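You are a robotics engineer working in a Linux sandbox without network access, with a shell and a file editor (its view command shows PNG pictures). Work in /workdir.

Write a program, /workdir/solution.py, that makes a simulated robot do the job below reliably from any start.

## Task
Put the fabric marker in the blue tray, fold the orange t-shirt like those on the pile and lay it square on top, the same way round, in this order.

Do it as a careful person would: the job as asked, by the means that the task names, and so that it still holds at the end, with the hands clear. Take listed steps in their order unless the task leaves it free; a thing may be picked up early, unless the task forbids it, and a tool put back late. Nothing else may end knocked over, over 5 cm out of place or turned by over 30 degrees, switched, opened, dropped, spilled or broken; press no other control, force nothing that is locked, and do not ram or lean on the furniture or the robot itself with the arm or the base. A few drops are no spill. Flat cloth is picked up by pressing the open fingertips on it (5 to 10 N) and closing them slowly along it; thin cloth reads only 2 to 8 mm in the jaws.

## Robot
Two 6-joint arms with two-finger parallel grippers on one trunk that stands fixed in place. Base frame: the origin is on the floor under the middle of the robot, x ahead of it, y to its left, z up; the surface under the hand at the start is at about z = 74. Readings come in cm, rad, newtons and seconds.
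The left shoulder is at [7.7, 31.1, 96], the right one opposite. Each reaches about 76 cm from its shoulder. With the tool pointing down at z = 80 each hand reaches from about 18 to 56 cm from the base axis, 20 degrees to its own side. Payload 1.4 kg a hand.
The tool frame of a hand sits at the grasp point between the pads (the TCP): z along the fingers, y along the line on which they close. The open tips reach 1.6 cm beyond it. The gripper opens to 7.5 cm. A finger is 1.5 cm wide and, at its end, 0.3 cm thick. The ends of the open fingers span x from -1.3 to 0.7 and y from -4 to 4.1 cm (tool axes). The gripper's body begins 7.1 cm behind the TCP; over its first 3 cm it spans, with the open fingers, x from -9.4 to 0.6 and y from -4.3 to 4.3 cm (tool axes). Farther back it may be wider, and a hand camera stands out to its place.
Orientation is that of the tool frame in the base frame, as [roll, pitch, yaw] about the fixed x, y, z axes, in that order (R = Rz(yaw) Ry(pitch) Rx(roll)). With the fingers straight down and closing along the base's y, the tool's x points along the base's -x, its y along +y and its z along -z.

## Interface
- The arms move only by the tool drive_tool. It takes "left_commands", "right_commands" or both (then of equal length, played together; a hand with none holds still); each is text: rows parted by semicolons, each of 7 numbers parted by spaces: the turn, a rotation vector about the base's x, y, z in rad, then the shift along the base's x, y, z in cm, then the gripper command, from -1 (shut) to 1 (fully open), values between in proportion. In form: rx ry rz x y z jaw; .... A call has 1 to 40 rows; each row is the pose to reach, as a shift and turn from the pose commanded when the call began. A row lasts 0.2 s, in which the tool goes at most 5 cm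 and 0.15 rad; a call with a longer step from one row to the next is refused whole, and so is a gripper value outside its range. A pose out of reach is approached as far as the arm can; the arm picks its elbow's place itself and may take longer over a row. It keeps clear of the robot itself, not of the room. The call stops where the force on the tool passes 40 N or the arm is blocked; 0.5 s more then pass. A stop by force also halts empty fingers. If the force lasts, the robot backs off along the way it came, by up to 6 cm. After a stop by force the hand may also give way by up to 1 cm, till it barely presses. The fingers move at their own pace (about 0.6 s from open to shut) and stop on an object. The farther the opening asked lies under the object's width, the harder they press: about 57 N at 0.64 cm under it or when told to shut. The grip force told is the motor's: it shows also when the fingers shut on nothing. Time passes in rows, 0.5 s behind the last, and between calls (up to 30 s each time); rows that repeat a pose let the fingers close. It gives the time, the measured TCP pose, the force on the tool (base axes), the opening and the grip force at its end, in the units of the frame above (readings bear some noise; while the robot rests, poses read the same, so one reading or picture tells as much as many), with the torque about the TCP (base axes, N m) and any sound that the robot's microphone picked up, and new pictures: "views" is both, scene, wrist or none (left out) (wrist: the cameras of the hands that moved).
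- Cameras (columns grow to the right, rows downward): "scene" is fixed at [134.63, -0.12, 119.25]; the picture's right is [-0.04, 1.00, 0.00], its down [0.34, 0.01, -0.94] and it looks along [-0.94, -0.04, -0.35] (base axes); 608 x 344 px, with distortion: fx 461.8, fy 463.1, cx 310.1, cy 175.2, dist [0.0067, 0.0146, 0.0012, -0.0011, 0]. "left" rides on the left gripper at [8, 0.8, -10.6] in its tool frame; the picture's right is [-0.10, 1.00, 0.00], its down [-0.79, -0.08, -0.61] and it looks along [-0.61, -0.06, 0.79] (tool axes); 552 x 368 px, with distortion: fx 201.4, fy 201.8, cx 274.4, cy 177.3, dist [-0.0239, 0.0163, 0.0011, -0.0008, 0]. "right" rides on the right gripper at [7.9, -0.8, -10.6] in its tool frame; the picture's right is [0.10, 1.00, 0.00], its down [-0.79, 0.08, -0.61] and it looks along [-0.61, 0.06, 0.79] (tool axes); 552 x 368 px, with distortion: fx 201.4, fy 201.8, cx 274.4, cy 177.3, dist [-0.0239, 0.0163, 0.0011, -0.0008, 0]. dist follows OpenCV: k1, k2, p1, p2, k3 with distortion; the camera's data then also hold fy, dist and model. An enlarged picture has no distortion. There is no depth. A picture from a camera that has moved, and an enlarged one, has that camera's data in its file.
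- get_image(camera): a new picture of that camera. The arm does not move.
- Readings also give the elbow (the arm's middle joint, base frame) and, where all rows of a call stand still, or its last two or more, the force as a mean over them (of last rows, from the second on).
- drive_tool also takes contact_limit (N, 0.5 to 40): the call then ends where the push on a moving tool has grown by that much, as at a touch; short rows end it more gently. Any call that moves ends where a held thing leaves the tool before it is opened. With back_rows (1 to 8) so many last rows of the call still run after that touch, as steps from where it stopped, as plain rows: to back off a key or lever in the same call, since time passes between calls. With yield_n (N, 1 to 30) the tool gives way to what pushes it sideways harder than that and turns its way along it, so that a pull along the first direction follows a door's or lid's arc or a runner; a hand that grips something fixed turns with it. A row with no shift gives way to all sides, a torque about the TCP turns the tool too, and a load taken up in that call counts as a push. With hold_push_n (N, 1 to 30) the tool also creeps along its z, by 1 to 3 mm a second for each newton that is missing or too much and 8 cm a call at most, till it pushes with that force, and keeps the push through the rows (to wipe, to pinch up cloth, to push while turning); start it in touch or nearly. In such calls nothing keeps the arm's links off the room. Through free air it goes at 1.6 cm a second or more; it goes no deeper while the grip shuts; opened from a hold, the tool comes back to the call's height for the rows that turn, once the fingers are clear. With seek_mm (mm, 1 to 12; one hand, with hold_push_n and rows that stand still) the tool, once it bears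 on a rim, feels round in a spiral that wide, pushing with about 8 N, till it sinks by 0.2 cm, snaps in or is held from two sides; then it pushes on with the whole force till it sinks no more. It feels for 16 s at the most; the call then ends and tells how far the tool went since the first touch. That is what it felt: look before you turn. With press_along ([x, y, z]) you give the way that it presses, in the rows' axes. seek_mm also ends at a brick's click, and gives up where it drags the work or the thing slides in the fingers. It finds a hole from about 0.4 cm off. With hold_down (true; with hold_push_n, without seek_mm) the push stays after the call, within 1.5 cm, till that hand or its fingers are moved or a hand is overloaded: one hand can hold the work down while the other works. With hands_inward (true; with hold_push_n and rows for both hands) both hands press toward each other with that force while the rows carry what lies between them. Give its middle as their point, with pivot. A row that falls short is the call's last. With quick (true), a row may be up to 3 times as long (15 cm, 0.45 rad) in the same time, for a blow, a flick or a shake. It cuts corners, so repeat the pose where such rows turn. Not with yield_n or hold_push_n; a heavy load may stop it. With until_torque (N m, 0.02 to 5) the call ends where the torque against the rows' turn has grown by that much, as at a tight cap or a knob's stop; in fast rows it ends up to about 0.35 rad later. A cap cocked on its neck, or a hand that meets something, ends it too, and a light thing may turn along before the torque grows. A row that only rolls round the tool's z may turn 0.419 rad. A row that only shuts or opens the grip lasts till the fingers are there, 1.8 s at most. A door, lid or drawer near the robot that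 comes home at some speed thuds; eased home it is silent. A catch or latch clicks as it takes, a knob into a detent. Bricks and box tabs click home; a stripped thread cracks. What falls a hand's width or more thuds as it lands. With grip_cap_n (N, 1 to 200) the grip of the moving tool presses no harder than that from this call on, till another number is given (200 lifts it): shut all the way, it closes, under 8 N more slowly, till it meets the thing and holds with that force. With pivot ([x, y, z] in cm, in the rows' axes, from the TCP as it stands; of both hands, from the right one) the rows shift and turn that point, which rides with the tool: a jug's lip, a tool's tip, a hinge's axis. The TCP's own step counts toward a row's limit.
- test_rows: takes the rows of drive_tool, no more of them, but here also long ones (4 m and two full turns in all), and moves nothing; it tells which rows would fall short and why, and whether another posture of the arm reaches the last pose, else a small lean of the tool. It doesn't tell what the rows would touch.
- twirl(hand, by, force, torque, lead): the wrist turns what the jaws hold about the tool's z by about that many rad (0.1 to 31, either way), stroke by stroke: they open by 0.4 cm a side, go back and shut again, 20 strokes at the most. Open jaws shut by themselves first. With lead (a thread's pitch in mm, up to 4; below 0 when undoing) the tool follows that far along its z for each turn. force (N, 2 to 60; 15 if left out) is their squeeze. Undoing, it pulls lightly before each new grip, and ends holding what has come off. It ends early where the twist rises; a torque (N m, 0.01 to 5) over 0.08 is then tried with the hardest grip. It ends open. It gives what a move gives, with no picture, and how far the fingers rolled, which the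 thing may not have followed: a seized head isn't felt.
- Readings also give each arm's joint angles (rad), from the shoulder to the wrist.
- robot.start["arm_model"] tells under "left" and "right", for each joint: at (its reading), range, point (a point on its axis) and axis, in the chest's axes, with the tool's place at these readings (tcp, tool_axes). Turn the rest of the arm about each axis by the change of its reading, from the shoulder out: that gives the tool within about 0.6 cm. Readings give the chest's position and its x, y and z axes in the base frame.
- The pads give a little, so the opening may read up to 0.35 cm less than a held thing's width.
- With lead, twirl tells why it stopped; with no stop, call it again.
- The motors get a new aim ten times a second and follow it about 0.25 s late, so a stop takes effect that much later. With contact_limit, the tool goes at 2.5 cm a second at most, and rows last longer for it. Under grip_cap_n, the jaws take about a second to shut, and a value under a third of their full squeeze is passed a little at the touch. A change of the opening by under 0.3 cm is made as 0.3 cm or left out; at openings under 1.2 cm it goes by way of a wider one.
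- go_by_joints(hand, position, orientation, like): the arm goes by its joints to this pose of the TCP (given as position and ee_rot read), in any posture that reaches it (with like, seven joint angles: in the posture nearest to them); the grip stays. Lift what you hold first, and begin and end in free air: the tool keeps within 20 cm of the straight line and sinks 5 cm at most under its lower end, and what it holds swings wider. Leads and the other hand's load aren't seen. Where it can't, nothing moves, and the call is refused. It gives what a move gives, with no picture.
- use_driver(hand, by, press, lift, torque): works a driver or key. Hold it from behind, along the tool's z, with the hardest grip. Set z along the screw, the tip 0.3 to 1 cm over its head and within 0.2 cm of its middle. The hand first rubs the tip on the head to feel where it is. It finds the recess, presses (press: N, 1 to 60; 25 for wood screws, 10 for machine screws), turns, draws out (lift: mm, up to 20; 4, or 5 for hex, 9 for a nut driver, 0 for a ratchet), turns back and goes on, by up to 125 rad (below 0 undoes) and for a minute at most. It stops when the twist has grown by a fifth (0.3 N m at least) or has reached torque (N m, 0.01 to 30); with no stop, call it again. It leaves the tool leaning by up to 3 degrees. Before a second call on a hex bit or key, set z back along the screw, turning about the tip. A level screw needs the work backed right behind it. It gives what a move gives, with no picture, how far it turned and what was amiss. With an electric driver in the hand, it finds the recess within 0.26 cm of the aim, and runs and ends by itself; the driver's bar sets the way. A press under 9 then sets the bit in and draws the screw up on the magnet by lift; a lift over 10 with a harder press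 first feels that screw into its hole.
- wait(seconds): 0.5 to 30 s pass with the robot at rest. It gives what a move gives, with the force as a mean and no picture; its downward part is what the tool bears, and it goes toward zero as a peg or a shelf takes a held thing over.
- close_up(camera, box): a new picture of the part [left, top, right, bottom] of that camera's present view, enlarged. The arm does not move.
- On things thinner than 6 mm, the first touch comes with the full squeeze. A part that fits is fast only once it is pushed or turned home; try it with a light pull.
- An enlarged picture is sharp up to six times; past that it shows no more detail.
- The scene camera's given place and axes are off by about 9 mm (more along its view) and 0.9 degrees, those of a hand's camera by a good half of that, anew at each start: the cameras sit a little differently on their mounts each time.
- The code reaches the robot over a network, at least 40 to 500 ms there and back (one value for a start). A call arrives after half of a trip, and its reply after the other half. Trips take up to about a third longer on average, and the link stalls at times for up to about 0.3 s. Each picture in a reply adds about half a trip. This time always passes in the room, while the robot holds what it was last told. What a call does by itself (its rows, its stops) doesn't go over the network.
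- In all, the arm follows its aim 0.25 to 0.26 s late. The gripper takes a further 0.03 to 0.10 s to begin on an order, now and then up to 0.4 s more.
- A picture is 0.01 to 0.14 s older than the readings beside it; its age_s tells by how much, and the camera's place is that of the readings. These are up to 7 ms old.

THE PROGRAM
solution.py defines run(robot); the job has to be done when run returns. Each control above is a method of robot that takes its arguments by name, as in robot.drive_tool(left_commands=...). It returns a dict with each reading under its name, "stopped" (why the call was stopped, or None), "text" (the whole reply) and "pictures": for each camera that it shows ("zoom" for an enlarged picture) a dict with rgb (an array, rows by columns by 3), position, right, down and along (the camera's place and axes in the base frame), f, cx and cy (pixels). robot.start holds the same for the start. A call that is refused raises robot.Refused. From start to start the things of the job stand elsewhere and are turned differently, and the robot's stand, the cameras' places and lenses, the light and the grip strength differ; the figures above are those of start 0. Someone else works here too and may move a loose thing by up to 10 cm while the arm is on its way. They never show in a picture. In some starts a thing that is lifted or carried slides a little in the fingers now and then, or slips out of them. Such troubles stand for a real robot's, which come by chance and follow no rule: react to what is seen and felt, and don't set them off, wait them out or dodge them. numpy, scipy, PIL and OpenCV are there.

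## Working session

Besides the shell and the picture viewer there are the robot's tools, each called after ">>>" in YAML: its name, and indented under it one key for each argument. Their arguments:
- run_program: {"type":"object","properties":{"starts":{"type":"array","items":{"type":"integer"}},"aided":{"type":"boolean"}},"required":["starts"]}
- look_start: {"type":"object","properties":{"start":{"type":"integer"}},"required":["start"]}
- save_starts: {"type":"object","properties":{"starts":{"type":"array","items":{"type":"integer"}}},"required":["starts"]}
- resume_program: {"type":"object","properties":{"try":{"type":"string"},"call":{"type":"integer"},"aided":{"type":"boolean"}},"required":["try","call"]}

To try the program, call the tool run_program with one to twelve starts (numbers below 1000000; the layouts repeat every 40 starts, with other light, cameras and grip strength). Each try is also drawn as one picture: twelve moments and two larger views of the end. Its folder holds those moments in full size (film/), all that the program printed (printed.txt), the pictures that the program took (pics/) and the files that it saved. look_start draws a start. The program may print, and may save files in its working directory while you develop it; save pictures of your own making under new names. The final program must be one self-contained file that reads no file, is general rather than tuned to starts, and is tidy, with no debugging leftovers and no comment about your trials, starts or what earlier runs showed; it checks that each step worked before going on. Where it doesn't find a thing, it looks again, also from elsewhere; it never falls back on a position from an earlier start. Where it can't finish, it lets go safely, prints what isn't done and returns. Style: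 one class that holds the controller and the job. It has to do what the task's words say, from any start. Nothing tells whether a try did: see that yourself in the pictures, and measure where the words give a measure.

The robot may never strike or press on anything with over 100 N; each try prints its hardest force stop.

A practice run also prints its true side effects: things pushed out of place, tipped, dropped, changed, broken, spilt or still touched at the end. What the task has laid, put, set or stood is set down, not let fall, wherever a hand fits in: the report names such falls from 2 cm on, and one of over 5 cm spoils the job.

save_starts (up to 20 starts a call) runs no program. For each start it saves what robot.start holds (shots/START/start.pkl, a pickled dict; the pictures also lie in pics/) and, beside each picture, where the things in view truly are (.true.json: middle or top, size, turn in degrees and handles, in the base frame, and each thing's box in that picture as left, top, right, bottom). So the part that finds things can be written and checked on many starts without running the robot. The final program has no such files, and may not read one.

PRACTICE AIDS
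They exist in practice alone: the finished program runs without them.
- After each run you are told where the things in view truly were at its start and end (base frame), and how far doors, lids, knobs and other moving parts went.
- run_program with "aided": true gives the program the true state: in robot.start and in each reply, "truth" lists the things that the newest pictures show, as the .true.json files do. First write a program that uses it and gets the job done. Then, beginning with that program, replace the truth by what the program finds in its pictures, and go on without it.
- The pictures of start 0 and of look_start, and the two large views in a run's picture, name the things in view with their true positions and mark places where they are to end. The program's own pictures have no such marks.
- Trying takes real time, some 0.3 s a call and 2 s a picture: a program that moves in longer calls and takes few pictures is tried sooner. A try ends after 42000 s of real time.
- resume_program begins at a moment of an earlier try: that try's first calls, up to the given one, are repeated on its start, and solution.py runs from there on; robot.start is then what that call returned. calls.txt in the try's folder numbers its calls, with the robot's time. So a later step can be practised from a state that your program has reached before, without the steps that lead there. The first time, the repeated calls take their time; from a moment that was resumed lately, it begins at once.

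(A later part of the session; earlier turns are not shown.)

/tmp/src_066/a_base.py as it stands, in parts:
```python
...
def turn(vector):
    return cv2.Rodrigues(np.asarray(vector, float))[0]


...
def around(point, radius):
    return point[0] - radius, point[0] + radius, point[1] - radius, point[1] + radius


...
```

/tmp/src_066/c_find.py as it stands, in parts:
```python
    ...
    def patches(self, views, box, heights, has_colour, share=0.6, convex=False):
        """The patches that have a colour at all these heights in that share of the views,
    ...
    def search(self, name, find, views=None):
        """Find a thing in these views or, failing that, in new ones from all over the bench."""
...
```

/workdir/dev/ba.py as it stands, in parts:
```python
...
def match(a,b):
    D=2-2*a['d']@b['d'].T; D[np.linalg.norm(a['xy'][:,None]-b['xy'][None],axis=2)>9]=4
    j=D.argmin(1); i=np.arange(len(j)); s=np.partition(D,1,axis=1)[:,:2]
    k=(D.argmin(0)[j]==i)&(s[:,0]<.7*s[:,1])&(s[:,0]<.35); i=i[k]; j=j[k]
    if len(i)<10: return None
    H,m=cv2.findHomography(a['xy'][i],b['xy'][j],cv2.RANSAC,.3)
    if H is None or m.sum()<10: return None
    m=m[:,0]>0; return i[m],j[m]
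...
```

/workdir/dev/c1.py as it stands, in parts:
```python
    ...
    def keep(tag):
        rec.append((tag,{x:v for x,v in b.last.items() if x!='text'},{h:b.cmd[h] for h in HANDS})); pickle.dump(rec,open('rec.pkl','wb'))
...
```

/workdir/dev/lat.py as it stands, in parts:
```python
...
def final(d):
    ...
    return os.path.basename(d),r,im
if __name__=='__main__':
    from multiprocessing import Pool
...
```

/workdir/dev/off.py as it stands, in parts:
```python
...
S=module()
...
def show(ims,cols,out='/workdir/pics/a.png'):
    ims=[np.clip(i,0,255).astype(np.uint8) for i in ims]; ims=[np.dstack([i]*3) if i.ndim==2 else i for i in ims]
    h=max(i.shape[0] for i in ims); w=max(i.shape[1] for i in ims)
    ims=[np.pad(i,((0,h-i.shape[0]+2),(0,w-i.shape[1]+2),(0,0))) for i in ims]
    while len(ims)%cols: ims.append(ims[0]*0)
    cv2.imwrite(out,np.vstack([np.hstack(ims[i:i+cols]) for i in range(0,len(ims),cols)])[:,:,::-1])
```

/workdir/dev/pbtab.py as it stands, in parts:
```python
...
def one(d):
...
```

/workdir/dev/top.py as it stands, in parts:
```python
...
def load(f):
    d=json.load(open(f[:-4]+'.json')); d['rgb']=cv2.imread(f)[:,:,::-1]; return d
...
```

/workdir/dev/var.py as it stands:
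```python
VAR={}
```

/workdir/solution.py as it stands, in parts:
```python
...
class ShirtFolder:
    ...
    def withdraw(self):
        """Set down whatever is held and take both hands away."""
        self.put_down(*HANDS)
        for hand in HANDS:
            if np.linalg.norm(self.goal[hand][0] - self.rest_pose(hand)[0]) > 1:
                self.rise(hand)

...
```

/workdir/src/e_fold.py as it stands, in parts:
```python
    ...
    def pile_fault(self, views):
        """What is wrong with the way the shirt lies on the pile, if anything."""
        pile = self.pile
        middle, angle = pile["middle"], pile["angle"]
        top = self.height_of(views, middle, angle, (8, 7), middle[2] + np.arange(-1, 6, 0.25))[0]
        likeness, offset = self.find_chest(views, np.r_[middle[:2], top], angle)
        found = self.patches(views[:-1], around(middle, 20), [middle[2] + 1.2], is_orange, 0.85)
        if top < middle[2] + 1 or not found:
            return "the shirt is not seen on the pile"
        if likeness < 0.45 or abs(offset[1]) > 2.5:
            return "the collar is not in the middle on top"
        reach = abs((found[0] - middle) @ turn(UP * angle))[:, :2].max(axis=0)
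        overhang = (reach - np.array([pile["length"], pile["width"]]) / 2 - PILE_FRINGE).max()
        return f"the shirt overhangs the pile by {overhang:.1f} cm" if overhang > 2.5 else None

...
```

>>> run_program:
  starts: [323,324,317,318,301,304,306,310]
  aided: true

```text
start 323: the program ran to its end; ended at 243 s after 104 calls; force stops 0; side effects: none; picture: runs/074_start323/film.png
truly, at the start (base frame, cm): fabric marker middle [37.6, 32.4, 74.8], turned 11.0 degrees; blue tray top [60.4, -40.7, 74.4], turned -66.0 degrees; orange t-shirt middle [42.8, 1.0, 74.2], its own corners (two of the hem, then the upper outer ends) [[18.5, 16.0, 74.2], [20.9, -17.2, 74.2], [56.0, -23.3, 74.3], [52.5, 27.0, 74.3]], the middle of its top edge [63.1, 2.5, 74.2], 100% lying open; folded orange t-shirt middle [30.8, -32.2, 79.2], turned -92.0 degrees; folded orange t-shirt middle [30.7, -32.3, 77.1], turned -91.0 degrees; folded orange t-shirt middle [31.2, -33.1, 75.0], turned -93.0 degrees
truly, at the end (base frame, cm): fabric marker middle [60.1, -41.0, 75.2], turned -66.0 degrees; blue tray top [60.4, -40.7, 74.4], turned -66.0 degrees; orange t-shirt middle [29.6, -32.2, 82.0], its own corners (two of the hem, then the upper outer ends) [[36.3, -30.9, 81.4], [40.0, -36.3, 80.9], [32.5, -29.9, 82.1], [33.6, -37.1, 82.1]], the middle of its top edge [40.1, -32.9, 81.0], 24% lying open; folded orange t-shirt middle [30.8, -32.2, 79.2], turned -92.0 degrees; folded orange t-shirt middle [30.6, -32.3, 77.1], turned -91.0 degrees; folded orange t-shirt middle [31.2, -33.1, 75.0], turned -93.0 degrees
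Done: the marker is in the tray and the t-shirt lies folded on the pile.

start 324: the program ran to its end; ended at 245 s after 94 calls; force stops 0; side effects: none; picture: runs/074_start324/film.png
truly, at the start (base frame, cm): fabric marker middle [40.2, 27.3, 74.8], turned -10.0 degrees; blue tray top [61.3, -39.5, 74.4], turned -55.0 degrees; orange t-shirt middle [42.8, 1.0, 74.2], its own corners (two of the hem, then the upper outer ends) [[18.5, 16.0, 74.2], [20.9, -17.2, 74.2], [56.0, -23.3, 74.3], [52.5, 27.0, 74.3]], the middle of its top edge [63.1, 2.5, 74.2], 100% lying open; folded orange t-shirt middle [29.1, -36.6, 79.2], turned -90.0 degrees; folded orange t-shirt middle [29.2, -36.5, 77.1], turned -89.0 degrees; folded orange t-shirt middle [29.6, -37.3, 75.0], turned -91.0 degrees; blue tray middle [61.3, -39.5, 75.5], turned -55.0 degrees
truly, at the end (base frame, cm): fabric marker middle [60.5, -39.6, 75.2], turned -53.0 degrees; blue tray top [61.3, -39.5, 74.4], turned -55.0 degrees; orange t-shirt middle [27.9, -36.7, 81.9], its own corners (two of the hem, then the upper outer ends) [[36.0, -33.4, 80.8], [37.6, -40.7, 81.2], [32.6, -33.2, 82.9], [31.8, -42.2, 82.4]], the middle of its top edge [39.0, -37.6, 80.4], 26% lying open; folded orange t-shirt middle [29.1, -36.6, 79.2], turned -90.0 degrees; folded orange t-shirt middle [29.2, -36.5, 77.1], turned -89.0 degrees; folded orange t-shirt middle [29.6, -37.3, 75.0], turned -91.0 degrees
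Done: the marker is in the tray and the t-shirt lies folded on the pile.

start 317: the program ran to its end; ended at 243 s after 99 calls; force stops 0; side effects: none; picture: runs/074_start317/film.png
truly, at the start (base frame, cm): fabric marker middle [40.1, 41.7, 74.8], turned 13.0 degrees; blue tray top [64.2, -38.3, 74.4], turned -104.0 degrees; orange t-shirt middle [42.8, 1.0, 74.2], its own corners (two of the hem, then the upper outer ends) [[18.5, 16.0, 74.2], [20.9, -17.2, 74.2], [56.0, -23.3, 74.3], [52.5, 27.0, 74.3]], the middle of its top edge [63.1, 2.5, 74.2], 100% lying open; folded orange t-shirt middle [30.9, -36.0, 79.2], turned -80.0 degrees; folded orange t-shirt middle [30.9, -35.5, 77.1], turned -79.0 degrees; folded orange t-shirt middle [31.6, -35.9, 75.0], turned -82.0 degrees
truly, at the end (base frame, cm): fabric marker middle [63.6, -38.4, 75.2], turned 74.0 degrees; blue tray top [63.9, -38.2, 74.4], turned -104.0 degrees; orange t-shirt middle [30.0, -36.5, 81.8], its own corners (two of the hem, then the upper outer ends) [[37.3, -31.1, 81.2], [38.6, -35.9, 81.5], [34.4, -33.4, 81.9], [36.1, -42.0, 82.0]], the middle of its top edge [41.5, -35.6, 80.4], 27% lying open; folded orange t-shirt middle [30.9, -36.0, 79.2], turned -80.0 degrees; folded orange t-shirt middle [30.9, -35.5, 77.1], turned -79.0 degrees; folded orange t-shirt middle [31.6, -35.9, 75.0], turned -82.0 degrees
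Done: the marker is in the tray and the t-shirt lies folded on the pile.

start 318: the program ran to its end; ended at 240 s after 100 calls; force stops 0; side effects: none; picture: runs/074_start318/film.png
truly, at the start (base frame, cm): fabric marker middle [46.4, 39.8, 74.8], turned -13.0 degrees; blue tray top [59.6, -39.2, 74.4], turned -96.0 degrees; orange t-shirt middle [42.8, 1.0, 74.2], its own corners (two of the hem, then the upper outer ends) [[18.5, 16.0, 74.2], [20.9, -17.2, 74.2], [56.0, -23.3, 74.3], [52.5, 27.0, 74.3]], the middle of its top edge [63.1, 2.5, 74.2], 100% lying open; folded orange t-shirt middle [32.3, -35.6, 79.2], turned -89.0 degrees; folded orange t-shirt middle [32.4, -35.5, 77.1], turned -88.0 degrees; folded orange t-shirt middle [32.8, -36.2, 75.0], turned -91.0 degrees; blue tray middle [59.6, -39.2, 75.5], turned -96.0 degrees
truly, at the end (base frame, cm): fabric marker middle [58.5, -39.7, 75.2], turned -96.0 degrees; blue tray top [60.0, -39.3, 74.4], turned -96.0 degrees; orange t-shirt middle [32.1, -35.9, 81.7], its own corners (two of the hem, then the upper outer ends) [[41.3, -32.4, 80.6], [41.1, -36.3, 81.5], [37.2, -29.7, 82.1], [36.8, -42.8, 82.4]], the middle of its top edge [43.3, -36.3, 80.4], 25% lying open; folded orange t-shirt middle [32.3, -35.6, 79.2], turned -89.0 degrees; folded orange t-shirt middle [32.4, -35.5, 77.1], turned -88.0 degrees; folded orange t-shirt middle [32.8, -36.2, 75.0], turned -91.0 degrees; blue tray middle [60.0, -39.3, 75.5], turned -96.0 degrees
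Done: the marker is in the tray and the t-shirt lies folded on the pile.

start 301: the program ran to its end; ended at 247 s after 109 calls; force stops 0; side effects: none; picture: runs/074_start301/film.png
truly, at the start (base frame, cm): fabric marker middle [37.6, 26.2, 74.8], turned 4.0 degrees; blue tray top [55.3, -41.2, 74.4], turned -105.0 degrees; orange t-shirt middle [42.8, 1.0, 74.2], its own corners (two of the hem, then the upper outer ends) [[18.5, 16.0, 74.2], [20.9, -17.2, 74.2], [56.0, -23.3, 74.3], [52.5, 27.0, 74.3]], the middle of its top edge [63.1, 2.5, 74.2], 100% lying open; folded orange t-shirt middle [30.5, -34.2, 79.2], turned -92.0 degrees; folded orange t-shirt middle [30.3, -34.3, 77.1], turned -91.0 degrees; folded orange t-shirt middle [30.9, -35.1, 75.0], turned -94.0 degrees; blue tray middle [55.3, -41.2, 75.5], turned -105.0 degrees
truly, at the end (base frame, cm): fabric marker middle [54.5, -41.3, 75.2], turned 75.0 degrees; blue tray top [55.3, -41.2, 74.4], turned -105.0 degrees; orange t-shirt middle [28.7, -34.4, 81.8], its own corners (two of the hem, then the upper outer ends) [[36.3, -33.3, 81.2], [37.9, -40.5, 81.1], [35.1, -36.1, 81.7], [33.2, -39.1, 83.1]], the middle of its top edge [39.8, -32.6, 80.4], 27% lying open; folded orange t-shirt middle [30.5, -34.2, 79.2], turned -92.0 degrees; folded orange t-shirt middle [30.3, -34.3, 77.1], turned -91.0 degrees; folded orange t-shirt middle [30.9, -35.1, 75.0], turned -94.0 degrees; blue tray middle [55.3, -41.2, 75.5], turned -105.0 degrees
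Done: the marker is in the tray and the t-shirt lies folded on the pile.

start 304: the program ran to its end; ended at 225 s after 100 calls; force stops 0; side effects: none; picture: runs/074_start304/film.png
truly, at the start (base frame, cm): fabric marker middle [38.5, 41.1, 74.8], turned -1.0 degrees; blue tray top [61.9, -35.6, 74.4], turned -92.0 degrees; orange t-shirt middle [42.8, 1.0, 74.2], its own corners (two of the hem, then the upper outer ends) [[18.5, 16.0, 74.2], [20.9, -17.2, 74.2], [56.0, -23.3, 74.3], [52.5, 27.0, 74.3]], the middle of its top edge [63.1, 2.5, 74.2], 100% lying open; folded orange t-shirt middle [31.1, -30.5, 79.2], turned -97.0 degrees; folded orange t-shirt middle [30.9, -30.9, 77.1], turned -96.0 degrees; folded orange t-shirt middle [31.5, -31.7, 75.0], turned -98.0 degrees
truly, at the end (base frame, cm): fabric marker middle [60.8, -35.8, 75.2], turned -92.0 degrees; blue tray top [61.6, -35.6, 74.4], turned -92.0 degrees; orange t-shirt middle [30.2, -30.5, 81.6], its own corners (two of the hem, then the upper outer ends) [[41.1, -24.8, 80.5], [39.0, -34.6, 80.7], [34.7, -24.8, 81.8], [36.0, -37.0, 82.4]], the middle of its top edge [41.4, -32.3, 80.4], 27% lying open; folded orange t-shirt middle [31.1, -30.5, 79.2], turned -97.0 degrees; folded orange t-shirt middle [30.9, -30.9, 77.1], turned -96.0 degrees; folded orange t-shirt middle [31.5, -31.7, 75.0], turned -98.0 degrees
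Done: the marker is in the tray and the t-shirt lies folded on the pile.

start 306: the program ran to its end; ended at 257 s after 99 calls; force stops 0; side effects: none; picture: runs/074_start306/film.png
truly, at the start (base frame, cm): fabric marker middle [42.2, 35.8, 74.8], turned -49.0 degrees; blue tray top [57.0, -37.2, 74.4], turned -83.0 degrees; orange t-shirt middle [42.8, 1.0, 74.2], its own corners (two of the hem, then the upper outer ends) [[18.5, 16.0, 74.2], [20.9, -17.2, 74.2], [56.0, -23.3, 74.3], [52.5, 27.0, 74.3]], the middle of its top edge [63.1, 2.5, 74.2], 100% lying open; folded orange t-shirt middle [30.5, -37.5, 79.2], turned -90.0 degrees; folded orange t-shirt middle [30.6, -37.4, 77.1], turned -89.0 degrees; folded orange t-shirt middle [31.0, -38.1, 75.0], turned -91.0 degrees; blue tray middle [57.0, -37.2, 75.5], turned -83.0 degrees
truly, at the end (base frame, cm): fabric marker middle [56.5, -37.2, 75.2], turned -83.0 degrees; blue tray top [56.9, -37.2, 74.4], turned -83.0 degrees; orange t-shirt middle [29.5, -37.5, 81.8], its own corners (two of the hem, then the upper outer ends) [[39.8, -32.6, 81.2], [38.1, -39.8, 81.3], [34.0, -34.9, 81.3], [33.4, -44.0, 82.0]], the middle of its top edge [41.0, -37.9, 80.4], 27% lying open; folded orange t-shirt middle [30.5, -37.5, 79.2], turned -90.0 degrees; folded orange t-shirt middle [30.6, -37.4, 77.1], turned -89.0 degrees; folded orange t-shirt middle [31.0, -38.1, 75.0], turned -91.0 degrees; blue tray middle [56.9, -37.2, 75.5], turned -83.0 degrees
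Done: the marker is in the tray and the t-shirt lies folded on the pile.

start 310: the program ran to its end; ended at 244 s after 99 calls; force stops 0; side effects: none; picture: runs/074_start310/film.png
truly, at the start (base frame, cm): fabric marker middle [37.0, 30.5, 74.8], turned -17.0 degrees; blue tray top [63.6, -37.1, 74.4], turned -118.0 degrees; orange t-shirt middle [42.8, 1.0, 74.2], its own corners (two of the hem, then the upper outer ends) [[18.5, 16.0, 74.2], [20.9, -17.2, 74.2], [56.0, -23.3, 74.3], [52.5, 27.0, 74.3]], the middle of its top edge [63.1, 2.5, 74.2], 100% lying open; folded orange t-shirt middle [31.7, -35.7, 79.2], turned -86.0 degrees; folded orange t-shirt middle [31.7, -35.4, 77.1], turned -85.0 degrees; folded orange t-shirt middle [32.4, -36.1, 75.0], turned -88.0 degrees
truly, at the end (base frame, cm): fabric marker middle [62.5, -36.6, 75.2], turned 62.0 degrees; blue tray top [63.0, -37.1, 74.4], turned -118.0 degrees; orange t-shirt middle [31.0, -35.8, 81.7], its own corners (two of the hem, then the upper outer ends) [[40.2, -33.7, 81.0], [40.9, -39.6, 80.9], [36.0, -36.0, 81.3], [35.7, -41.2, 81.9]], the middle of its top edge [42.4, -34.9, 80.4], 26% lying open; folded orange t-shirt middle [31.6, -35.7, 79.2], turned -86.0 degrees; folded orange t-shirt middle [31.7, -35.4, 77.1], turned -85.0 degrees; folded orange t-shirt middle [32.4, -36.1, 75.0], turned -88.0 degrees
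Done: the marker is in the tray and the t-shirt lies folded on the pile.
```

```bash
cd /workdir; cp dev/final_066.py solution.py; ls -d runs/07*
```

```text
runs/070_start313
runs/070_start314
runs/070_start315
runs/070_start316
runs/070_start317
runs/070_start318
runs/070_start319
runs/070_start320
runs/070_start321
runs/070_start322
runs/070_start323
runs/070_start324
runs/072_start324
runs/073_start323
runs/074_start301
runs/074_start304
runs/074_start306
runs/074_start310
runs/074_start317
runs/074_start318
runs/074_start323
runs/074_start324
```

```bash
cd /workdir; cmp solution.py dev/final_066.py && echo same; diff -r src dev/src_066; cd dev; export OMP_NUM_THREADS=1 OPENBLAS_NUM_THREADS=1; python3 - <<'EOF'
import glob,re,os
from pbtab import *
ims=[]
for d in sorted(glob.glob('/workdir/runs/074*')):
    t=open(d+'/out.txt').read(); L=[l for l in t.split('\n') if re.match('pinch|press|fold_onto',l)]
    W=[(l.split(':')[0][:2],[float(x) for x in re.findall(r' w(\d\.\d+)',l)]) for l in L]
    r,var,m,b=one(d)
    print(r,var,'STOP' in t,' '.join(n+':'+'/'.join('%.2f'%x for x in w) for n,w in W if w and min(w)<1.5 and n!='pr')[:170]); print('    ',' '.join('%s %.1f'%x for x in m.items()))
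    z=load(r).keep['final'][2]['rgb']; z=cv2.resize(z,(int(z.shape[1]*288/z.shape[0]),288),interpolation=cv2.INTER_AREA); k=z.shape[1]//2; z=np.pad(z,((0,0),(170,170),(0,0)))[:,k:k+340]
    ims.append(np.hstack([b,z]))
show(ims,3)
EOF
```

```text
same
diff -r src/e_fold.py dev/src_066/e_fold.py
34,36d33
<             # Opened while they press, the fingers spread out again what they have gathered.
<             press([(0.0, 0.0, push * part) for part in (0.0, 0.3, 0.6)]
<                   + [(0.0, part, push * 0.6) for part in (0.35, 0.7, 1.0, 1.0)])
38c35,36
<                 hand: [(None, None, widths[hand]), (grips[hand][0] + UP * 2.5, None, None)] for hand in todo})
---
>                 hand: [(None, None, widths[hand]), (None, None, None), (grips[hand][0] + UP * 2.5, None, None)]
>                 for hand in todo})
170c168
<         self.pinch(grips, dict.fromkeys(HANDS, width), dict.fromkeys(HANDS, 0.38))
---
>         self.pinch(grips, dict.fromkeys(HANDS, width), dict.fromkeys(HANDS, 0.42))
074_start301 {'FS': 'left'} False pi:0.33/0.27 pi:0.33/0.27 pi:0.33/0.30 pi:0.51/0.60 pi:0.63/0.60 fo:0.63/0.60 fo:0.63/0.57 fo:0.63/0.57 fo:0.63/0.57
     wh 19.5 wm 17.9 wc 16.6 sL 1.8 sR 6.3 u0 -11.8 u1 11.3 farR 9.3 farL 9.9 farW 19.2 hemL 1.1 hemR 6.0 top 4.7
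074_start304 {'FS': 'right'} False pi:0.34/0.30 pi:0.74/0.68 pi:0.72/0.74 fo:0.70/0.72 fo:0.70/0.72 fo:0.68/0.49 fo:0.68/0.49
     wh 18.0 wm 17.0 wc 16.6 sL 2.6 sR 2.6 u0 -11.4 u1 11.7 farR 9.3 farL 10.1 farW 19.3 hemL 6.9 hemR 3.1 top 3.8
074_start306 {'FS': 'right'} False pi:0.31/0.28 pi:0.62/0.84 pi:0.62/0.87 fo:0.62/0.84 fo:0.62/0.62 fo:0.62/0.59 fo:0.62/0.59
     wh 18.9 wm 17.9 wc 16.4 sL 4.0 sR 1.6 u0 -11.3 u1 12.6 farR 9.4 farL 9.2 farW 18.6 hemL 4.9 hemR 2.3 top 4.0
074_start310 {'FH': 'right'} False pi:0.36/0.32 pi:0.36/0.40 pi:0.56/0.72 fo:0.56/0.68 fo:0.56/0.64 fo:0.56/0.64 fo:0.56/0.64
     wh 17.3 wm 17.3 wc 16.4 sL 1.8 sR 2.5 u0 -11.2 u1 11.9 farR 8.7 farL 8.9 farW 17.6 hemL 1.4 hemR 4.5 top 3.8
074_start317 {} False pi:0.32/0.25 pi:0.32/0.32 pi:0.70/0.61 fo:0.70/0.61 fo:0.68/0.59 fo:0.68/0.58 fo:0.70/0.58
     wh 17.5 wm 17.7 wc 17.3 sL 3.3 sR 0.7 u0 -11.2 u1 12.0 farR 9.9 farL 8.8 farW 18.7 hemL 3.7 hemR 1.2 top 4.1
074_start318 {} False pi:0.30/0.27 pi:0.30/0.38 pi:0.59/0.54 fo:0.57/0.51 fo:0.57/0.51 fo:0.57/0.49 fo:0.57/0.49
     wh 16.8 wm 16.4 wc 17.0 sL 0.7 sR 0.9 u0 -11.0 u1 12.1 farR 9.5 farL 8.7 farW 18.2 hemL 3.0 hemR 0.9 top 3.8
074_start323 {} False pi:0.23/0.39 pi:0.32/0.57 pi:0.35/0.57 pi:0.48/0.57 fo:0.48/0.55 fo:0.46/0.55 fo:0.46/0.55 fo:0.46/0.55
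     wh 19.4 wm 17.0 wc 14.7 sL 5.4 sR 2.5 u0 -11.1 u1 11.6 farR 8.5 farL 8.9 farW 17.4 hemL 1.5 hemR 3.8 top 4.6
074_start324 {} False pi:0.32/0.33 pi:0.73/0.68 fo:0.72/0.66 fo:0.70/0.65 fo:0.70/0.63 fo:0.72/0.65
     wh 17.7 wm 17.3 wc 16.6 sL 2.4 sR 2.4 u0 -11.3 u1 11.6 farR 9.6 farL 9.0 farW 18.6 hemL 3.2 hemR 4.1 top 4.3
```

View /workdir/pics/a.png

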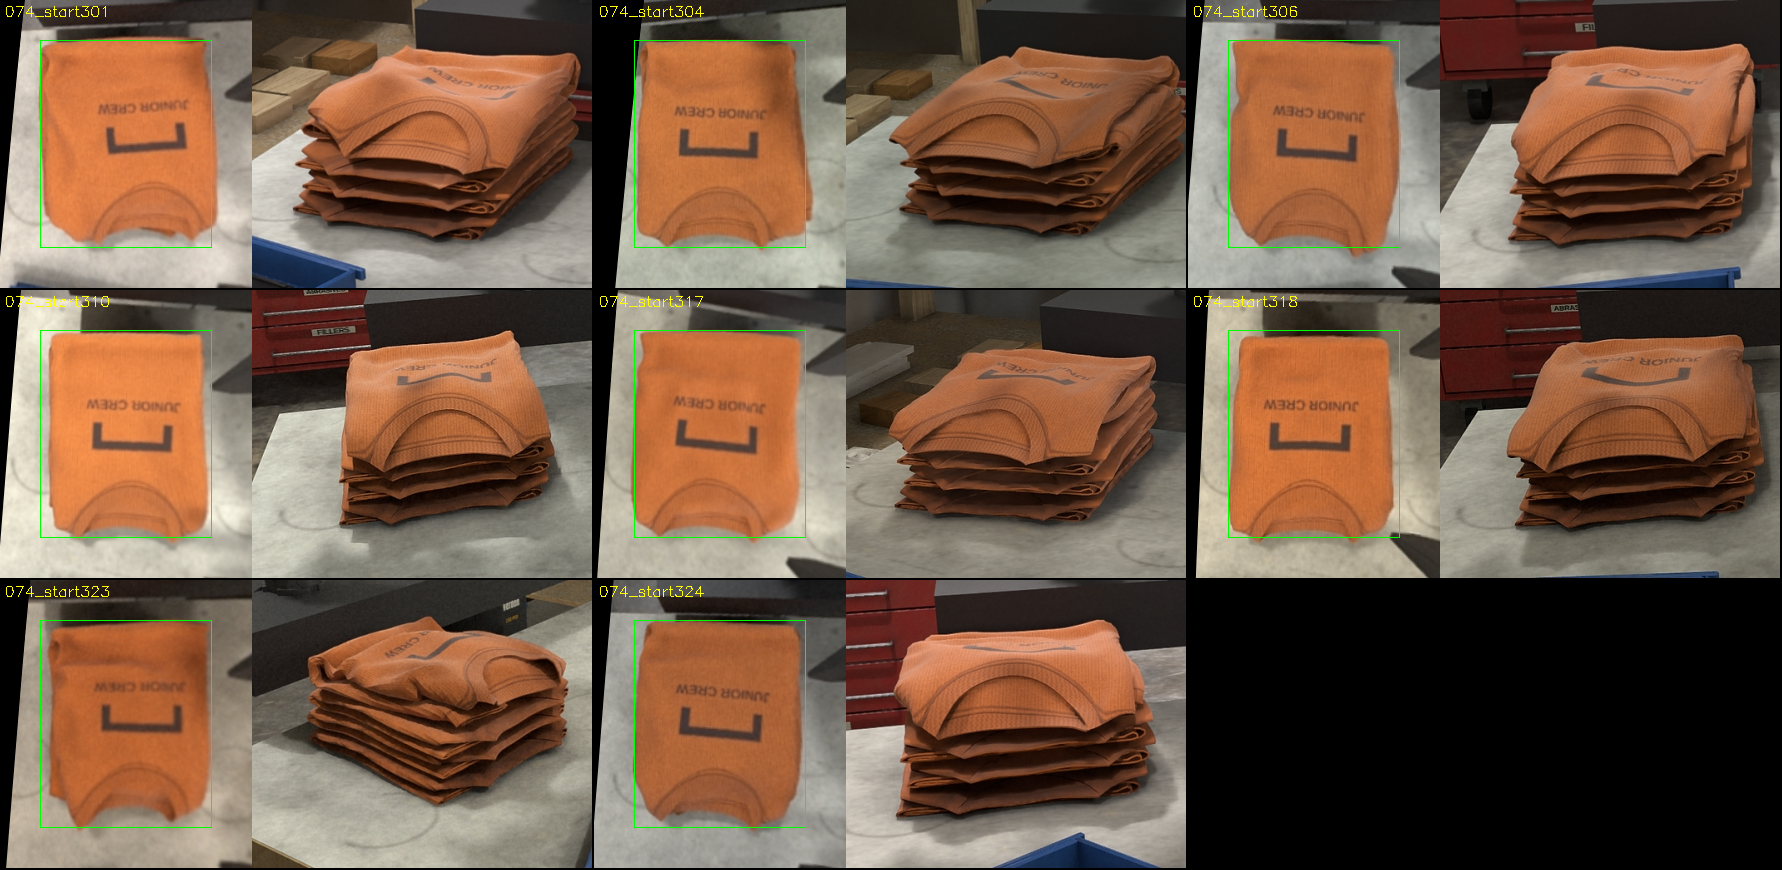

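```bash
cd /workdir; grep -v "sight\|> hold" runs/074_start323/out.txt | sed -n '/grip_fold_line/,$p' | cut -c1-175 | head -40; echo; python3 - <<'EOF'
import glob,re
for f in sorted(glob.glob('/workdir/runs/074*/out.txt')+glob.glob('/workdir/runs/06*/out.txt')+glob.glob('/workdir/runs/05*/out.txt')+glob.glob('/workdir/runs/04[69]*/out.txt')):
    t=open(f).read(); L=[l for l in t.split('\n') if l.startswith('press')]
    if not L or '> edges' not in t: continue
    P=[l for l in t.split('\n') if l.startswith('pinch') and re.search(r' w0\.',l)]
    m=re.findall(r'd\[([^\]]*)\] a(\d+) w([\d.]+) Fz(-?\d+)',L[0]); w=re.findall(r' w([\d.]+)',P[0])
    wc=re.search(r'\(38, (-?[\d.]+), (-?[\d.]+)\)',t)
    print(f.split('/')[3].replace('start',''),'%s dz%s F%s wc%.1f'%(w[0],m[0][0].split()[-1],m[0][3],float(wc[2])-float(wc[1])) if wc else '',end=' | ')
EOF
```

```text
grip_fold_line:1243 t=97.9 real=280 | l [60.6 9.7 83.2] d[-0.2 -0.1 -0.3] a10 w3.22 Fz1 | r [25.9 -3.6 83. ] d[-0.2 -0. 0. ] a0 w3.75 Fz1
grip_fold_line:1256 t=102.0 real=293 | l [60.5 9.7 76.3] d[-0.3 -0.1 -0.2] a8 w3.22 Fz1 | r [22.4 7.3 77.3] d[-0. 0.1 0.2] a1 w3.75 Fz0
pinch:1201 t=102.8 real=295 | l [60.5 9.7 76.3] d[-0.3 -0.1 -0.2] a8 w3.22 Fz0 | r [22.4 7.3 77.3] d[-0. 0.1 0.2] a1 w3.75 Fz0
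press:1195 t=117.3 real=772 | l [60.7 10. 74.1] d[-0. 0.2 -0. ] a7 w0.23 Fz12 | r [22.5 7.2 74.3] d[ 0.1 0. -0.4] a0 w0.41 Fz10
pinch:1208 t=119.0 real=824 | l [60.6 10. 74.5] d[-0.1 0.2 -0.5] a7 w0.23 Fz-1 | r [22.4 7.3 75.2] d[-0. 0.1 -0.4] a0 w0.39 Fz-1
grip_fold_line:1262 t=120.4 real=859 | l [60.5 9.9 78.4] d[-0.3 0.1 -0.6] a8 w0.23 Fz-2 | r [22.7 4.5 78.6] d[ 0.1 -0.2 -0.6] a0 w0.39 Fz-2
fold_sides:1289 t=126.7 real=1021 | l [ 52.2 23.3 107.2] d[-0.3 -0.3 -0.8] a23 w0.23 Fz1 | r [ 22.5 -1.9 106.2] d[ 0.6 0.4 -0.2] a30 w0.39 Fz0
fold_sides:1293 t=132.1 real=1158 | l [63.3 10.1 93. ] d[-0.3 -0.4 -0.2] a32 w0.23 Fz0 | r [ 33.4 -15.1 91.3] d[ 0.5 0.3 -0.2] a4 w0.39 Fz-0
fold_sides:1293 t=133.9 real=1205 | l [65.3 7.5 89.9] d[-0.6 -0.3 -0.3] a36 w0.23 Fz-2 | r [ 35.7 -17.7 88.3] d[ 0.5 0.4 -0.3] a2 w0.39 Fz0
fold_sides:1295 t=139.3 real=1359 | l [54.4 19.9 77.5] d[-0.8 -0.4 -0.9] a2 w0.23 Fz-1 | r [26. -6.6 77.9] d[ 0.3 0.2 -0.2] a1 w0.37 Fz-0
fold_sides:1295 t=141.1 real=1418 | l [53.1 21.8 75. ] d[-0.5 -0.5 -0.3] a1 w0.23 Fz-0 | r [24.7 -4.6 75.3] d[0.5 0.4 0. ] a2 w0.39 Fz1
let_go:1229 t=142.9 real=1468 | l [52.7 23.3 84.2] d[ 0.1 -0.2 -0.1] a1 w2.53 Fz-0 | r [23.1 -3.9 84.1] d[-0.1 -0. -0.2] a0 w2.48 Fz-2
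look_at_strip:1320 t=147.4 real=1480 | l [30.5 15.9 96. ] d[0.1 0.1 0. ] a0 w7.43 Fz-1 | r [ 32.4 -23.2 97.7] d[ 0.2 -0. 0.1] a3 w7.47 Fz-1
look_at_strip:1323 t=154.8 real=1499 | l [30.5 15.8 96.1] d[0.2 0.1 0.1] a0 w7.43 Fz-1 | r [ 52.4 -10.2 96.3] d[0.2 0.1 0.3] a12 w7.47 Fz-1
  > evenly folded strip {'hem': [28.65, -12.02, 74.45], 'angle': 0.79, 'length': 42.37, 'width': 17.44}
  > edges [(2, -8.6, 10.9), (10, -8.8, 8.7), (21, -8.4, 8.6), (30, -8.4, 8.4), (38, -6.6, 8.1)]
fold_onto_pile:1346 t=160.0 real=1518 | l [38. 7.9 82.7] d[-0.2 0.1 -0.2] a1 w4.92 Fz0 | r [48. -2.5 82.9] d[-0.2 -0.1 -0. ] a0 w5.11 Fz0
pinch:1201 t=161.6 real=1524 | l [39.8 6.4 77. ] d[ 0.1 -0. 0.1] a0 w4.92 Fz1 | r [46.6 -1.2 76.9] d[-0.1 -0.1 0. ] a0 w5.11 Fz-0
press:1195 t=172.2 real=1877 | l [39.1 6.8 74. ] d[-0.5 0.4 -0.5] a1 w0.35 Fz10 | r [46.7 -0.9 74.4] d[-0.1 0.2 -0.1] a0 w0.78 Fz10
pinch:1208 t=174.3 real=1946 | l [39.1 6.7 74.9] d[-0.6 0.3 -0.6] a1 w0.32 Fz-1 | r [46.6 -0.8 75.3] d[-0.1 0.2 -0.2] a1 w0.57 Fz-0
press:1195 t=176.5 real=2014 | l [38.9 6.8 74.1] d[-0.7 0.4 -0.8] a1 w4.97 Fz4
pinch:1215 t=177.9 real=2050 | l [39.7 6.2 77.4] d[ 0. -0.2 -0. ] a1 w4.99 Fz-1
pinch:1201 t=178.7 real=2072 | l [39.7 6.3 76.9] d[ 0. -0.1 -0. ] a0 w4.99 Fz0
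press:1195 t=183.7 real=2218 | l [39.1 6.8 74. ] d[-0.6 0.4 -0.5] a1 w0.35 Fz12
pinch:1208 t=185.4 real=2268 | l [39.2 6.6 75.1] d[-0.5 0.2 -0.4] a1 w0.35 Fz-2 | r [46.6 -0.8 75.4] d[-0.1 0.3 -0.1] a1 w0.57 Fz-1
press:1195 t=192.6 real=2448 | l [38.9 6.9 74.1] d[-0.8 0.5 -0.8] a1 w5.01 Fz6
pinch:1215 t=194.0 real=2491 | l [39.6 6.4 77.4] d[-0. -0. 0.] a0 w5.04 Fz-1
pinch:1201 t=194.8 real=2513 | l [39.9 6.2 77.4] d[ 0.2 -0.2 0.5] a1 w5.04 Fz0
press:1195 t=204.2 real=2851 | l [39.3 6.8 74. ] d[-0.4 0.4 -0.5] a1 w0.48 Fz14
pinch:1208 t=205.8 real=2911 | l [39. 6.8 74.6] d[-0.6 0.4 -0.9] a1 w0.48 Fz-1 | r [46.7 -0.7 75.5] d[-0.1 0.4 0. ] a1 w0.57 Fz0
fold_onto_pile:1351 t=209.1 real=3029 | l [39.7 6.3 98. ] d[-0.2 0.1 -0.4] a0 w0.48 Fz-1 | r [46.2 -0.9 97.8] d[-0.3 -0.1 -0.6] a16 w0.55 Fz-2
fold_onto_pile:1359 t=214.2 real=3192 | l [ 44.9 -26.9 102.2] d[-0. -0.1 0. ] a20 w0.46 Fz-1 | r [ 44.4 -36.1 101.9] d[-0.4 0.3 -0.3] a17 w0.55 Fz-1
fold_onto_pile:1366 t=218.7 real=3349 | l [ 29.1 -26.1 84.3] d[ 0.4 -0.4 0.3] a5 w0.46 Fz-0 | r [ 28.7 -37.1 83.9] d[ 0.2 0.3 -0.1] a1 w0.55 Fz-0
fold_onto_pile:1369 t=221.3 real=3442 | l [ 23. -25.7 81.7] d[ 0.4 -0.2 -0.1] a2 w0.46 Fz-0 | r [ 22.5 -37.1 81.8] d[0.1 0.4 0. ] a2 w0.55 Fz1
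let_go:1229 t=223.3 real=3483 | l [ 23.6 -25.3 90.3] d[-0.4 0.2 -0.5] a1 w2.14 Fz-2 | r [ 23.7 -37.4 90.9] d[0. 0.2 0.1] a1 w2.25 Fz-1
look_at_pile:1376 t=229.2 real=3494 | l [27. 45.1 98.9] d[-0. 0.1 -0.1] a8 w7.50 Fz-1 | r [ 28.2 -38.3 99. ] d[ 0. -0.1 0. ] a0 w7.50 Fz-1
look_at_pile:1381 t=232.0 real=3500 | r [ 31.2 -29.3 103. ] d[ 0. -0. 0.] a12 w7.50 Fz-2
look_at_pile:1381 t=238.1 real=3514 | r [ 30. -30.3 101. ] d[-0.2 -0.1 -0. ] a11 w7.50 Fz-1
look_at_pile:1383 t=242.4 real=3524 | r [ 27. -45.2 103. ] d[-0. -0.2 -0. ] a9 w7.50 Fz-1

046_212 0.35 dz0. F11 wc16.5 | 046_213 0.38 dz0.2 F12 wc16.0 | 046_214 0.34 dz0.4 F11 wc15.9 | 046_215 0.34 dz0.2 F7 wc17.3 | 046_216 0.37 dz0.1 F11 wc16.7 | 046_217 0.36 dz0.1 F11 wc16.3 | 046_218 0.36 dz0.3 F12 wc15.6 | 046_219 0.31 dz0. F12 wc17.1 | 046_220 0.36 dz-0.1 F13 wc15.9 | 046_221 0.36 dz0. F12 wc16.6 | 046_222 0.34 dz0. F11 wc15.9 | 046_243 0.33 dz0.2 F12 wc18.5 | 049_122 0.36 dz0.3 F12 wc16.0 | 049_123 0.32 dz0.1 F11 wc19.4 | 049_124 0.32 dz0.2 F10 wc16.6 | 049_127 0.29 dz-0.1 F11 wc15.9 | 049_134 0.29 dz0.3 F12 wc16.0 | 049_135 0.32 dz-0. F11 wc18.0 | 049_137 0.39 dz-0. F11 wc14.5 | 049_145 0.32 dz0.3 F12 wc15.6 | 049_146 0.36 dz0.4 F13 wc16.1 | 049_151 0.35 dz-0. F11 wc16.7 | 049_155 0.36 dz0.1 F11 wc15.7 | 049_157 0.32 dz0.2 F13 wc16.4 | 050_122 0.33 dz0.2 F11 wc16.2 | 050_123 0.30 dz-0.1 F11 wc17.2 | 050_127 0.32 dz-0. F12 wc16.5 | 050_134 0.38 dz0.3 F11 wc16.1 | 050_135 0.32 dz0.1 F12 wc18.8 | 050_137 0.31 dz0. F11 wc14.7 | 050_145 0.32 dz0.3 F12 wc15.5 | 050_146 0.36 dz0.4 F14 wc16.1 | 050_151 0.35 dz0. F11 wc16.6 | 050_157 0.36 dz0.2 F13 wc16.6 | 050_203 0.33 dz-2.3 F6 wc17.3 | 050_243 0.36 dz0.2 F12 wc19.3 | 060_160 0.34 dz0.2 F12 wc16.3 | 060_169 0.35 dz0. F11 wc15.8 | 060_175 0.33 dz0.4 F12 wc16.1 | 060_248 0.37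 dz0.1 F12 wc16.6 | 060_252 0.35 dz0.1 F14 wc15.3 | 060_253 0.38 dz0.1 F12 wc17.0 | 060_261 0.34 dz0.1 F12 wc16.3 | 060_262 0.38 dz0.1 F12 wc16.6 | 060_266 0.36 dz0.2 F12 wc16.0 | 060_269 0.33 dz0.1 F14 wc15.8 | 060_273 0.27 dz0.1 F11 wc17.0 | 060_276 0.37 dz-0. F10 wc16.6 | 061_123 0.16 dz0.2 F12 wc16.3 | 061_135 0.35 dz0.2 F12 wc17.0 | 061_137 0.31 dz0. F12 wc14.6 | 061_145 0.34 dz0.3 F12 wc16.3 | 061_200 0.32 dz0.1 F11 wc16.8 | 061_203 0.17 dz0.1 F11 wc15.1 | 061_205 0.34 dz0.2 F12 wc16.3 | 061_207 0.33 dz0. F12 wc15.6 | 061_209 0.28 dz-0. F11 wc17.0 | 061_211 0.28 dz0.1 F11 wc17.3 | 061_217 0.34 dz0.1 F12 wc15.8 | 061_243 0.17 dz0.1 F11 wc15.4 | 074_301 0.33 dz0. F11 wc16.5 | 074_304 0.34 dz0.2 F11 wc16.6 | 074_306 0.31 dz0.3 F13 wc16.3 | 074_310 0.36 dz0.1 F12 wc16.5 | 074_317 0.32 dz0.3 F11 wc17.3 | 074_318 0.30 dz0.1 F11 wc16.8 | 074_323 0.23 dz-0. F12 wc14.7 | 074_324 0.32 dz0.1 F12 wc16.5 | 
```

```bash
cd /workdir; python3 - <<'EOF'
p='src/e_fold.py'; s=open(p).read()
a='if overhang > 2.5 else None'; assert s.count(a)==1; open(p,'w').write(s.replace(a,'if overhang > 1.5 else None'))
EOF
cd dev; export OMP_NUM_THREADS=1 OPENBLAS_NUM_THREADS=1; cat > own.py <<'EOF'
"""the program's own final verdict, replayed on saved pictures"""
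from lat import *
def v(d):
    j,F,st=final(d); p=j.pile
    f=j.patches(F[:-1],S.around(p['middle'],20),[p['middle'][2]+1.2],S.is_orange,0.85)[0]
    r=abs((f-p['middle'])@S.turn(S.UP*p['angle']))[:,:2].max(0)-np.array([p['length'],p['width']])/2-S.PILE_FRINGE
    return os.path.basename(d),r.round(1),j.pile_fault(F)
if __name__=='__main__':
    from multiprocessing import Pool
    cv2.setNumThreads(1)
    for r in Pool(2).map(v,sorted(sum([glob.glob('/workdir/runs/'+a+'*') for a in sys.argv[1:]],[])),1): print(*r)
EOF
timeout 500 python3 own.py 070; cat dry.py | head -60
```

```text
070_start313 [ 0.3 -0.4] None
070_start314 [0.9 0.3] None
070_start315 [-0.3 -0.3] None
070_start316 [ 0.4 -0.4] None
070_start317 [0.9 1.5] the shirt overhangs the pile by 1.5 cm
070_start318 [0.5 0.6] None
070_start319 [-0.  -0.6] None
070_start320 [ 0.5 -0.1] None
070_start321 [ 0.7 -0.1] None
070_start322 [1.  0.5] None
070_start323 [0.8 1.2] None
070_start324 [0.5 0.7] None
"""kinematic dry run with the truth in place of the pictures"""
import sys,time; sys.path.insert(0,'/workdir/dev')
from off import *
import lib,hem
from scipy.spatial.transform import Rotation as Rot
SH=pickle.load(open('/workdir/dev/errs.pkl','rb'))[0][2]
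ALL={}
class Fake:
    def __init__(s,k):
        s.start=pickle.load(open(f'/workdir/shots/{k%40}/start.pkl','rb')); s.k=k; s.r=dict(s.start); s.t=0; s.worst={}; s.tag=''; s.hold={}
        s.c={h:(np.array(s.r[h+'_position']),Rot.from_euler('xyz',s.r[h+'_ee_rot'])) for h in S.HANDS}
    def note(s,k,v):
        if v<s.worst.get(k,(99,))[0]: s.worst[k]=(round(float(v),1),s.tag)
        key=(k,s.tag+(' '+s.info[0] if 'beam' in k else '')); ALL[key]=min(ALL.get(key,(99,0)),(round(float(v),1),s.k,getattr(s,'info',(0,))[1:]))
    def test_rows(s,**a):
        h=list(a)[0][:-9]; w=np.array(a[h+'_commands'].split(),float); c=hem.beam(h,s.c[h][0]+w[3:6],(Rot.from_rotvec(w[:3])*s.c[h][1]).as_matrix(),(w[6]+1)*3.75)
        return dict(text='ok' if c>0 else 'would fall short')
    def drive_tool(s,**a):
        r=dict(s.r); r['stopped']=None; tr={}; W={}
        for h in S.HANDS:
            if h+'_commands' not in a: continue
            rows=np.array([[float(x) for x in l.split()] for l in a[h+'_commands'].split(';')]); assert len(rows)<=40
            p0,R0=s.c[h]; pp,Rp=p0,R0; tr[h]=[]
            for i,w in enumerate(rows):
                p=p0+w[3:6]; R=Rot.from_rotvec(w[:3])*R0
                assert np.linalg.norm(p-pp)<=5.001 and (R*Rp.inv()).magnitude()<=.1501
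                s.note('reach',10*lib.margin(h,p,R.as_matrix())); pp,Rp=p,R; tr[h].append((p,R.as_matrix()))
            W[h]=(rows[:,6]+1)*3.75; s.c[h]=(p,R); r[h+'_position']=list(p); r[h+'_ee_rot']=list(R.as_euler('xyz')); r[h+'_grip_width']=max(1.7 if 'marker' in s.tag else .6,(w[6]+1)*3.75)
        n=len(rows)
        for i in range(0,n):
            P={h:tr[h][i] if h in tr else (s.c[h][0],s.c[h][1].as_matrix()) for h in S.HANDS}
            sp={h:lib.spheres(h,*P[h]) for h in P}
            s.note('arms',hem.arms(P['left'],P['right']))
            for h in tr:
                s.info=(h[0],int(hem.pfit2.dist(hem.X,P[h][0][None],P[h][1][None],W[h][i:i+1],np.array([S.SIDE[h]]),True).argmin()),np.round(P[h][0]+P[h][1][:,2]*1.6,1).tolist(),np.round(P[h][1][:,2],2).tolist()); s.note('beam',hem.beam(h,*P[h],W[h][i])); e=s.j.error_terms(h,S.ShirtFolder.inverse(h,*P[h]))@s.j.arm_error[h]; p_,R_=P[h][0]+e[:3],S.turn(e[3:])@P[h][1]
                y=sp[h][13:].copy(); y[18:,:3]=(y[18:,:3]-P[h][0])@P[h][1]@R_.T+p_; s.note('cam',(y[-2:,2]-y[-2:,3]).min()-74); s.note('realbeam',hem.beam(h,p_,R_,W[h][i]))
                if 'onto' not in s.tag and 'let_go' not in s.tag:
                    l=abs((y[:,:3]-s.pile['middle'])@S.turn(S.UP*s.pile['angle'])); s.note('pile',(np.linalg.norm(np.maximum(np.c_[l[:,0]-11.5,l[:,1]-9.5,y[:,2]-80.2],0),axis=1)-y[:,3]).min())
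        s.t+=n*.2+.7; r['t']=s.t; s.r=r; return r
def rect(c,a,l,w,z):
    g=S.ShirtFolder.grid((-l/2,l/2,-w/2,w/2),0,4.).reshape(-1,3); return g@S.turn(S.UP*a).T+[c[0],c[1],z]
class Dry(S.ShirtFolder):
    def stow_marker(s,v):
        if not os.environ.get('NOM'): return super().stow_marker(v)
        s.m=(s.tray['middle'],s.tray['angle']); return s.tray
    def move(s,step,push,**p):
        f=sys._getframe(1); n=[]
        while f: n.append(f.f_code.co_name); f=f.f_back
        s.robot.tag='/'.join([x for x in n if x not in('must_move','work','<module>','carry','stow_marker')][:2]); return super().move(step,push,**p)
    def survey(s): (s.rest(*S.HANDS) if os.environ.get('NOM') else s.tour(s.look)); s.shirt=SH; return [1]
    def look(s,h): return 1
    def scene_view(s,*a): return 1
    def still_there(s,*a): return True
    def find_shirt(s,v): return SH
    def find_pile(s,v,b=None): return s.robot.pile
    def find_tray(s,v): return s.tray
    def find_marker(s,v,box=None,floor=74.): return dict(middle=np.r_[s.m[0][:2],floor],angle=s.m[1])
    def set_marker_down(s,h,held): super().set_marker_down(h,held); s.m=held; s.holds.append(np.round(held[1:],1).tolist())
    def find_strip(s,v):
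        a=s.FOLD_ANGLE; p=rect(s.FOLD_PLACE+S.unit(a),a,43,19,74.4); hem=s.FOLD_PLACE-S.unit(a)*20.5
```

```bash
cd /workdir; cat src/*.py > solution.py; cp solution.py dev/final_075.py; awk 'length>120' solution.py | wc -l; python3 -c "import ast;ast.parse(open('solution.py').read())"; diff dev/final_066.py solution.py; cd dev; export OMP_NUM_THREADS=1 OPENBLAS_NUM_THREADS=1; sed -n '61,$p' dry.py | cut -c1-260; sed -E 's/def pile_fault\(s,([a-z*]+)\): return None/def pile_fault(s,\1): return "test fault"/' dry.py > dry2.py; diff dry.py dry2.py | head -4 | cut -c1-150
```

```text
0
1210a1211,1213
>             # Opened while they press, the fingers spread out again what they have gathered.
>             press([(0.0, 0.0, push * part) for part in (0.0, 0.3, 0.6)]
>                   + [(0.0, part, push * 0.6) for part in (0.35, 0.7, 1.0, 1.0)])
1212,1213c1215
<                 hand: [(None, None, widths[hand]), (None, None, None), (grips[hand][0] + UP * 2.5, None, None)]
<                 for hand in todo})
---
>                 hand: [(None, None, widths[hand]), (grips[hand][0] + UP * 2.5, None, None)] for hand in todo})
1345c1347
<         self.pinch(grips, dict.fromkeys(HANDS, width), dict.fromkeys(HANDS, 0.42))
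---
>         self.pinch(grips, dict.fromkeys(HANDS, width), dict.fromkeys(HANDS, 0.38))
1396c1398
<         return f"the shirt overhangs the pile by {overhang:.1f} cm" if overhang > 2.5 else None
---
>         return f"the shirt overhangs the pile by {overhang:.1f} cm" if overhang > 1.5 else None
        return dict(points=p,hem=hem,angle=a,u=(p-hem)@S.unit(a),v=(p-hem)@S.unit(a+np.pi/2),length=44,width=19,likeness=1,off_middle=0)
    def pile_fault(s,*a): return None
    def judge_pile(s,*a): return []
if __name__=='__main__':
    exec(open('/workdir/dev/var.py').read()); ks=list(map(int,sys.argv[1:]))
    for k,err,sh,pile in hem.E:
        if ks and k not in ks: continue
        T=truth(k); r=Fake(k); M=T['fabric marker'][0]; Y=T['blue tray'][0]; r.pile=pile; SH.update(sh)
        j=r.j=Dry(r); j.arm_error=err; [j.take_over(h,7.5) for h in S.HANDS]; c=Y.get('top',Y.get('centre')); j.holds=[]
        if hasattr(j,'P'): j.P=dict(j.P,**VAR.get(k,{}))
        j.tray=dict(middle=np.r_[c[:2],74.4],angle=np.radians(Y['yaw']),length=18.6,width=9.2,points=rect(c,np.radians(Y['yaw']),18,9,77)); j.m=(np.array(M['centre']),np.radians(M['yaw']))
        try: j.work([1,2])
        except S.Failed as x: print(k,'FAILED '+str(x)+' '+r.tag)
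        if ks: print(k,'t=%.0f'%r.t,j.holds,' '.join('%s %.1f(%s)'%(a,b[0],b[1][:14]) for a,b in r.worst.items()))
    for (a,tag),v in sorted(ALL.items()):
        if v[0]<dict(reach=.3,arms=2.5,beam=2,realbeam=2,cam=1.5,pile=3)[a]: print(a,tag,v)
62c62
<     def pile_fault(s,*a): return None
---
>     def pile_fault(s,*a): return "test fault"
```

```bash
cd /workdir/dev; export OMP_NUM_THREADS=1 OPENBLAS_NUM_THREADS=1; python3 - <<'EOF'
s=open('dry2.py').read()
s=s.replace("except S.Failed as x: print(k,'FAILED '+str(x)+' '+r.tag)","except S.Failed as x: r.worst={}; j.withdraw(); print(k,str(x),j.goal['right'][0].round(),r.worst)")
s=s.replace("for k,err,sh,pile in hem.E:","for k,err,sh,pile in hem.E[:4]:").split("    for (a,tag),v in sorted")[0]
open('dry2.py','w').write(s)
EOF
NOM=1 timeout 300 python3 dry2.py 2>&1 | tail -8 | cut -c1-330; cmp ../solution.py final_075.py && echo same
```

```text
0 test fault [ 27. -45.  99.] {'reach': (0.8, 'rise/withdraw'), 'arms': (52.3, 'rise/withdraw'), 'beam': (10.4, 'rise/withdraw'), 'cam': (27.3, 'rise/withdraw'), 'realbeam': (10.6, 'rise/withdraw'), 'pile': (10.6, 'rise/withdraw')}
1 test fault [ 27. -45.  99.] {'reach': (0.8, 'rise/withdraw'), 'arms': (52.4, 'rise/withdraw'), 'beam': (10.9, 'rise/withdraw'), 'cam': (27.3, 'rise/withdraw'), 'realbeam': (10.6, 'rise/withdraw'), 'pile': (10.3, 'rise/withdraw')}
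2 test fault [ 27. -45.  99.] {'reach': (0.8, 'rise/withdraw'), 'arms': (52.9, 'rise/withdraw'), 'beam': (11.0, 'rise/withdraw'), 'cam': (27.5, 'rise/withdraw'), 'realbeam': (10.6, 'rise/withdraw'), 'pile': (10.3, 'rise/withdraw')}
3 test fault [ 27. -45.  99.] {'reach': (0.8, 'rise/withdraw'), 'arms': (50.7, 'rise/withdraw'), 'beam': (10.1, 'rise/withdraw'), 'cam': (27.3, 'rise/withdraw'), 'realbeam': (10.6, 'rise/withdraw'), 'pile': (10.7, 'rise/withdraw')}
same
```

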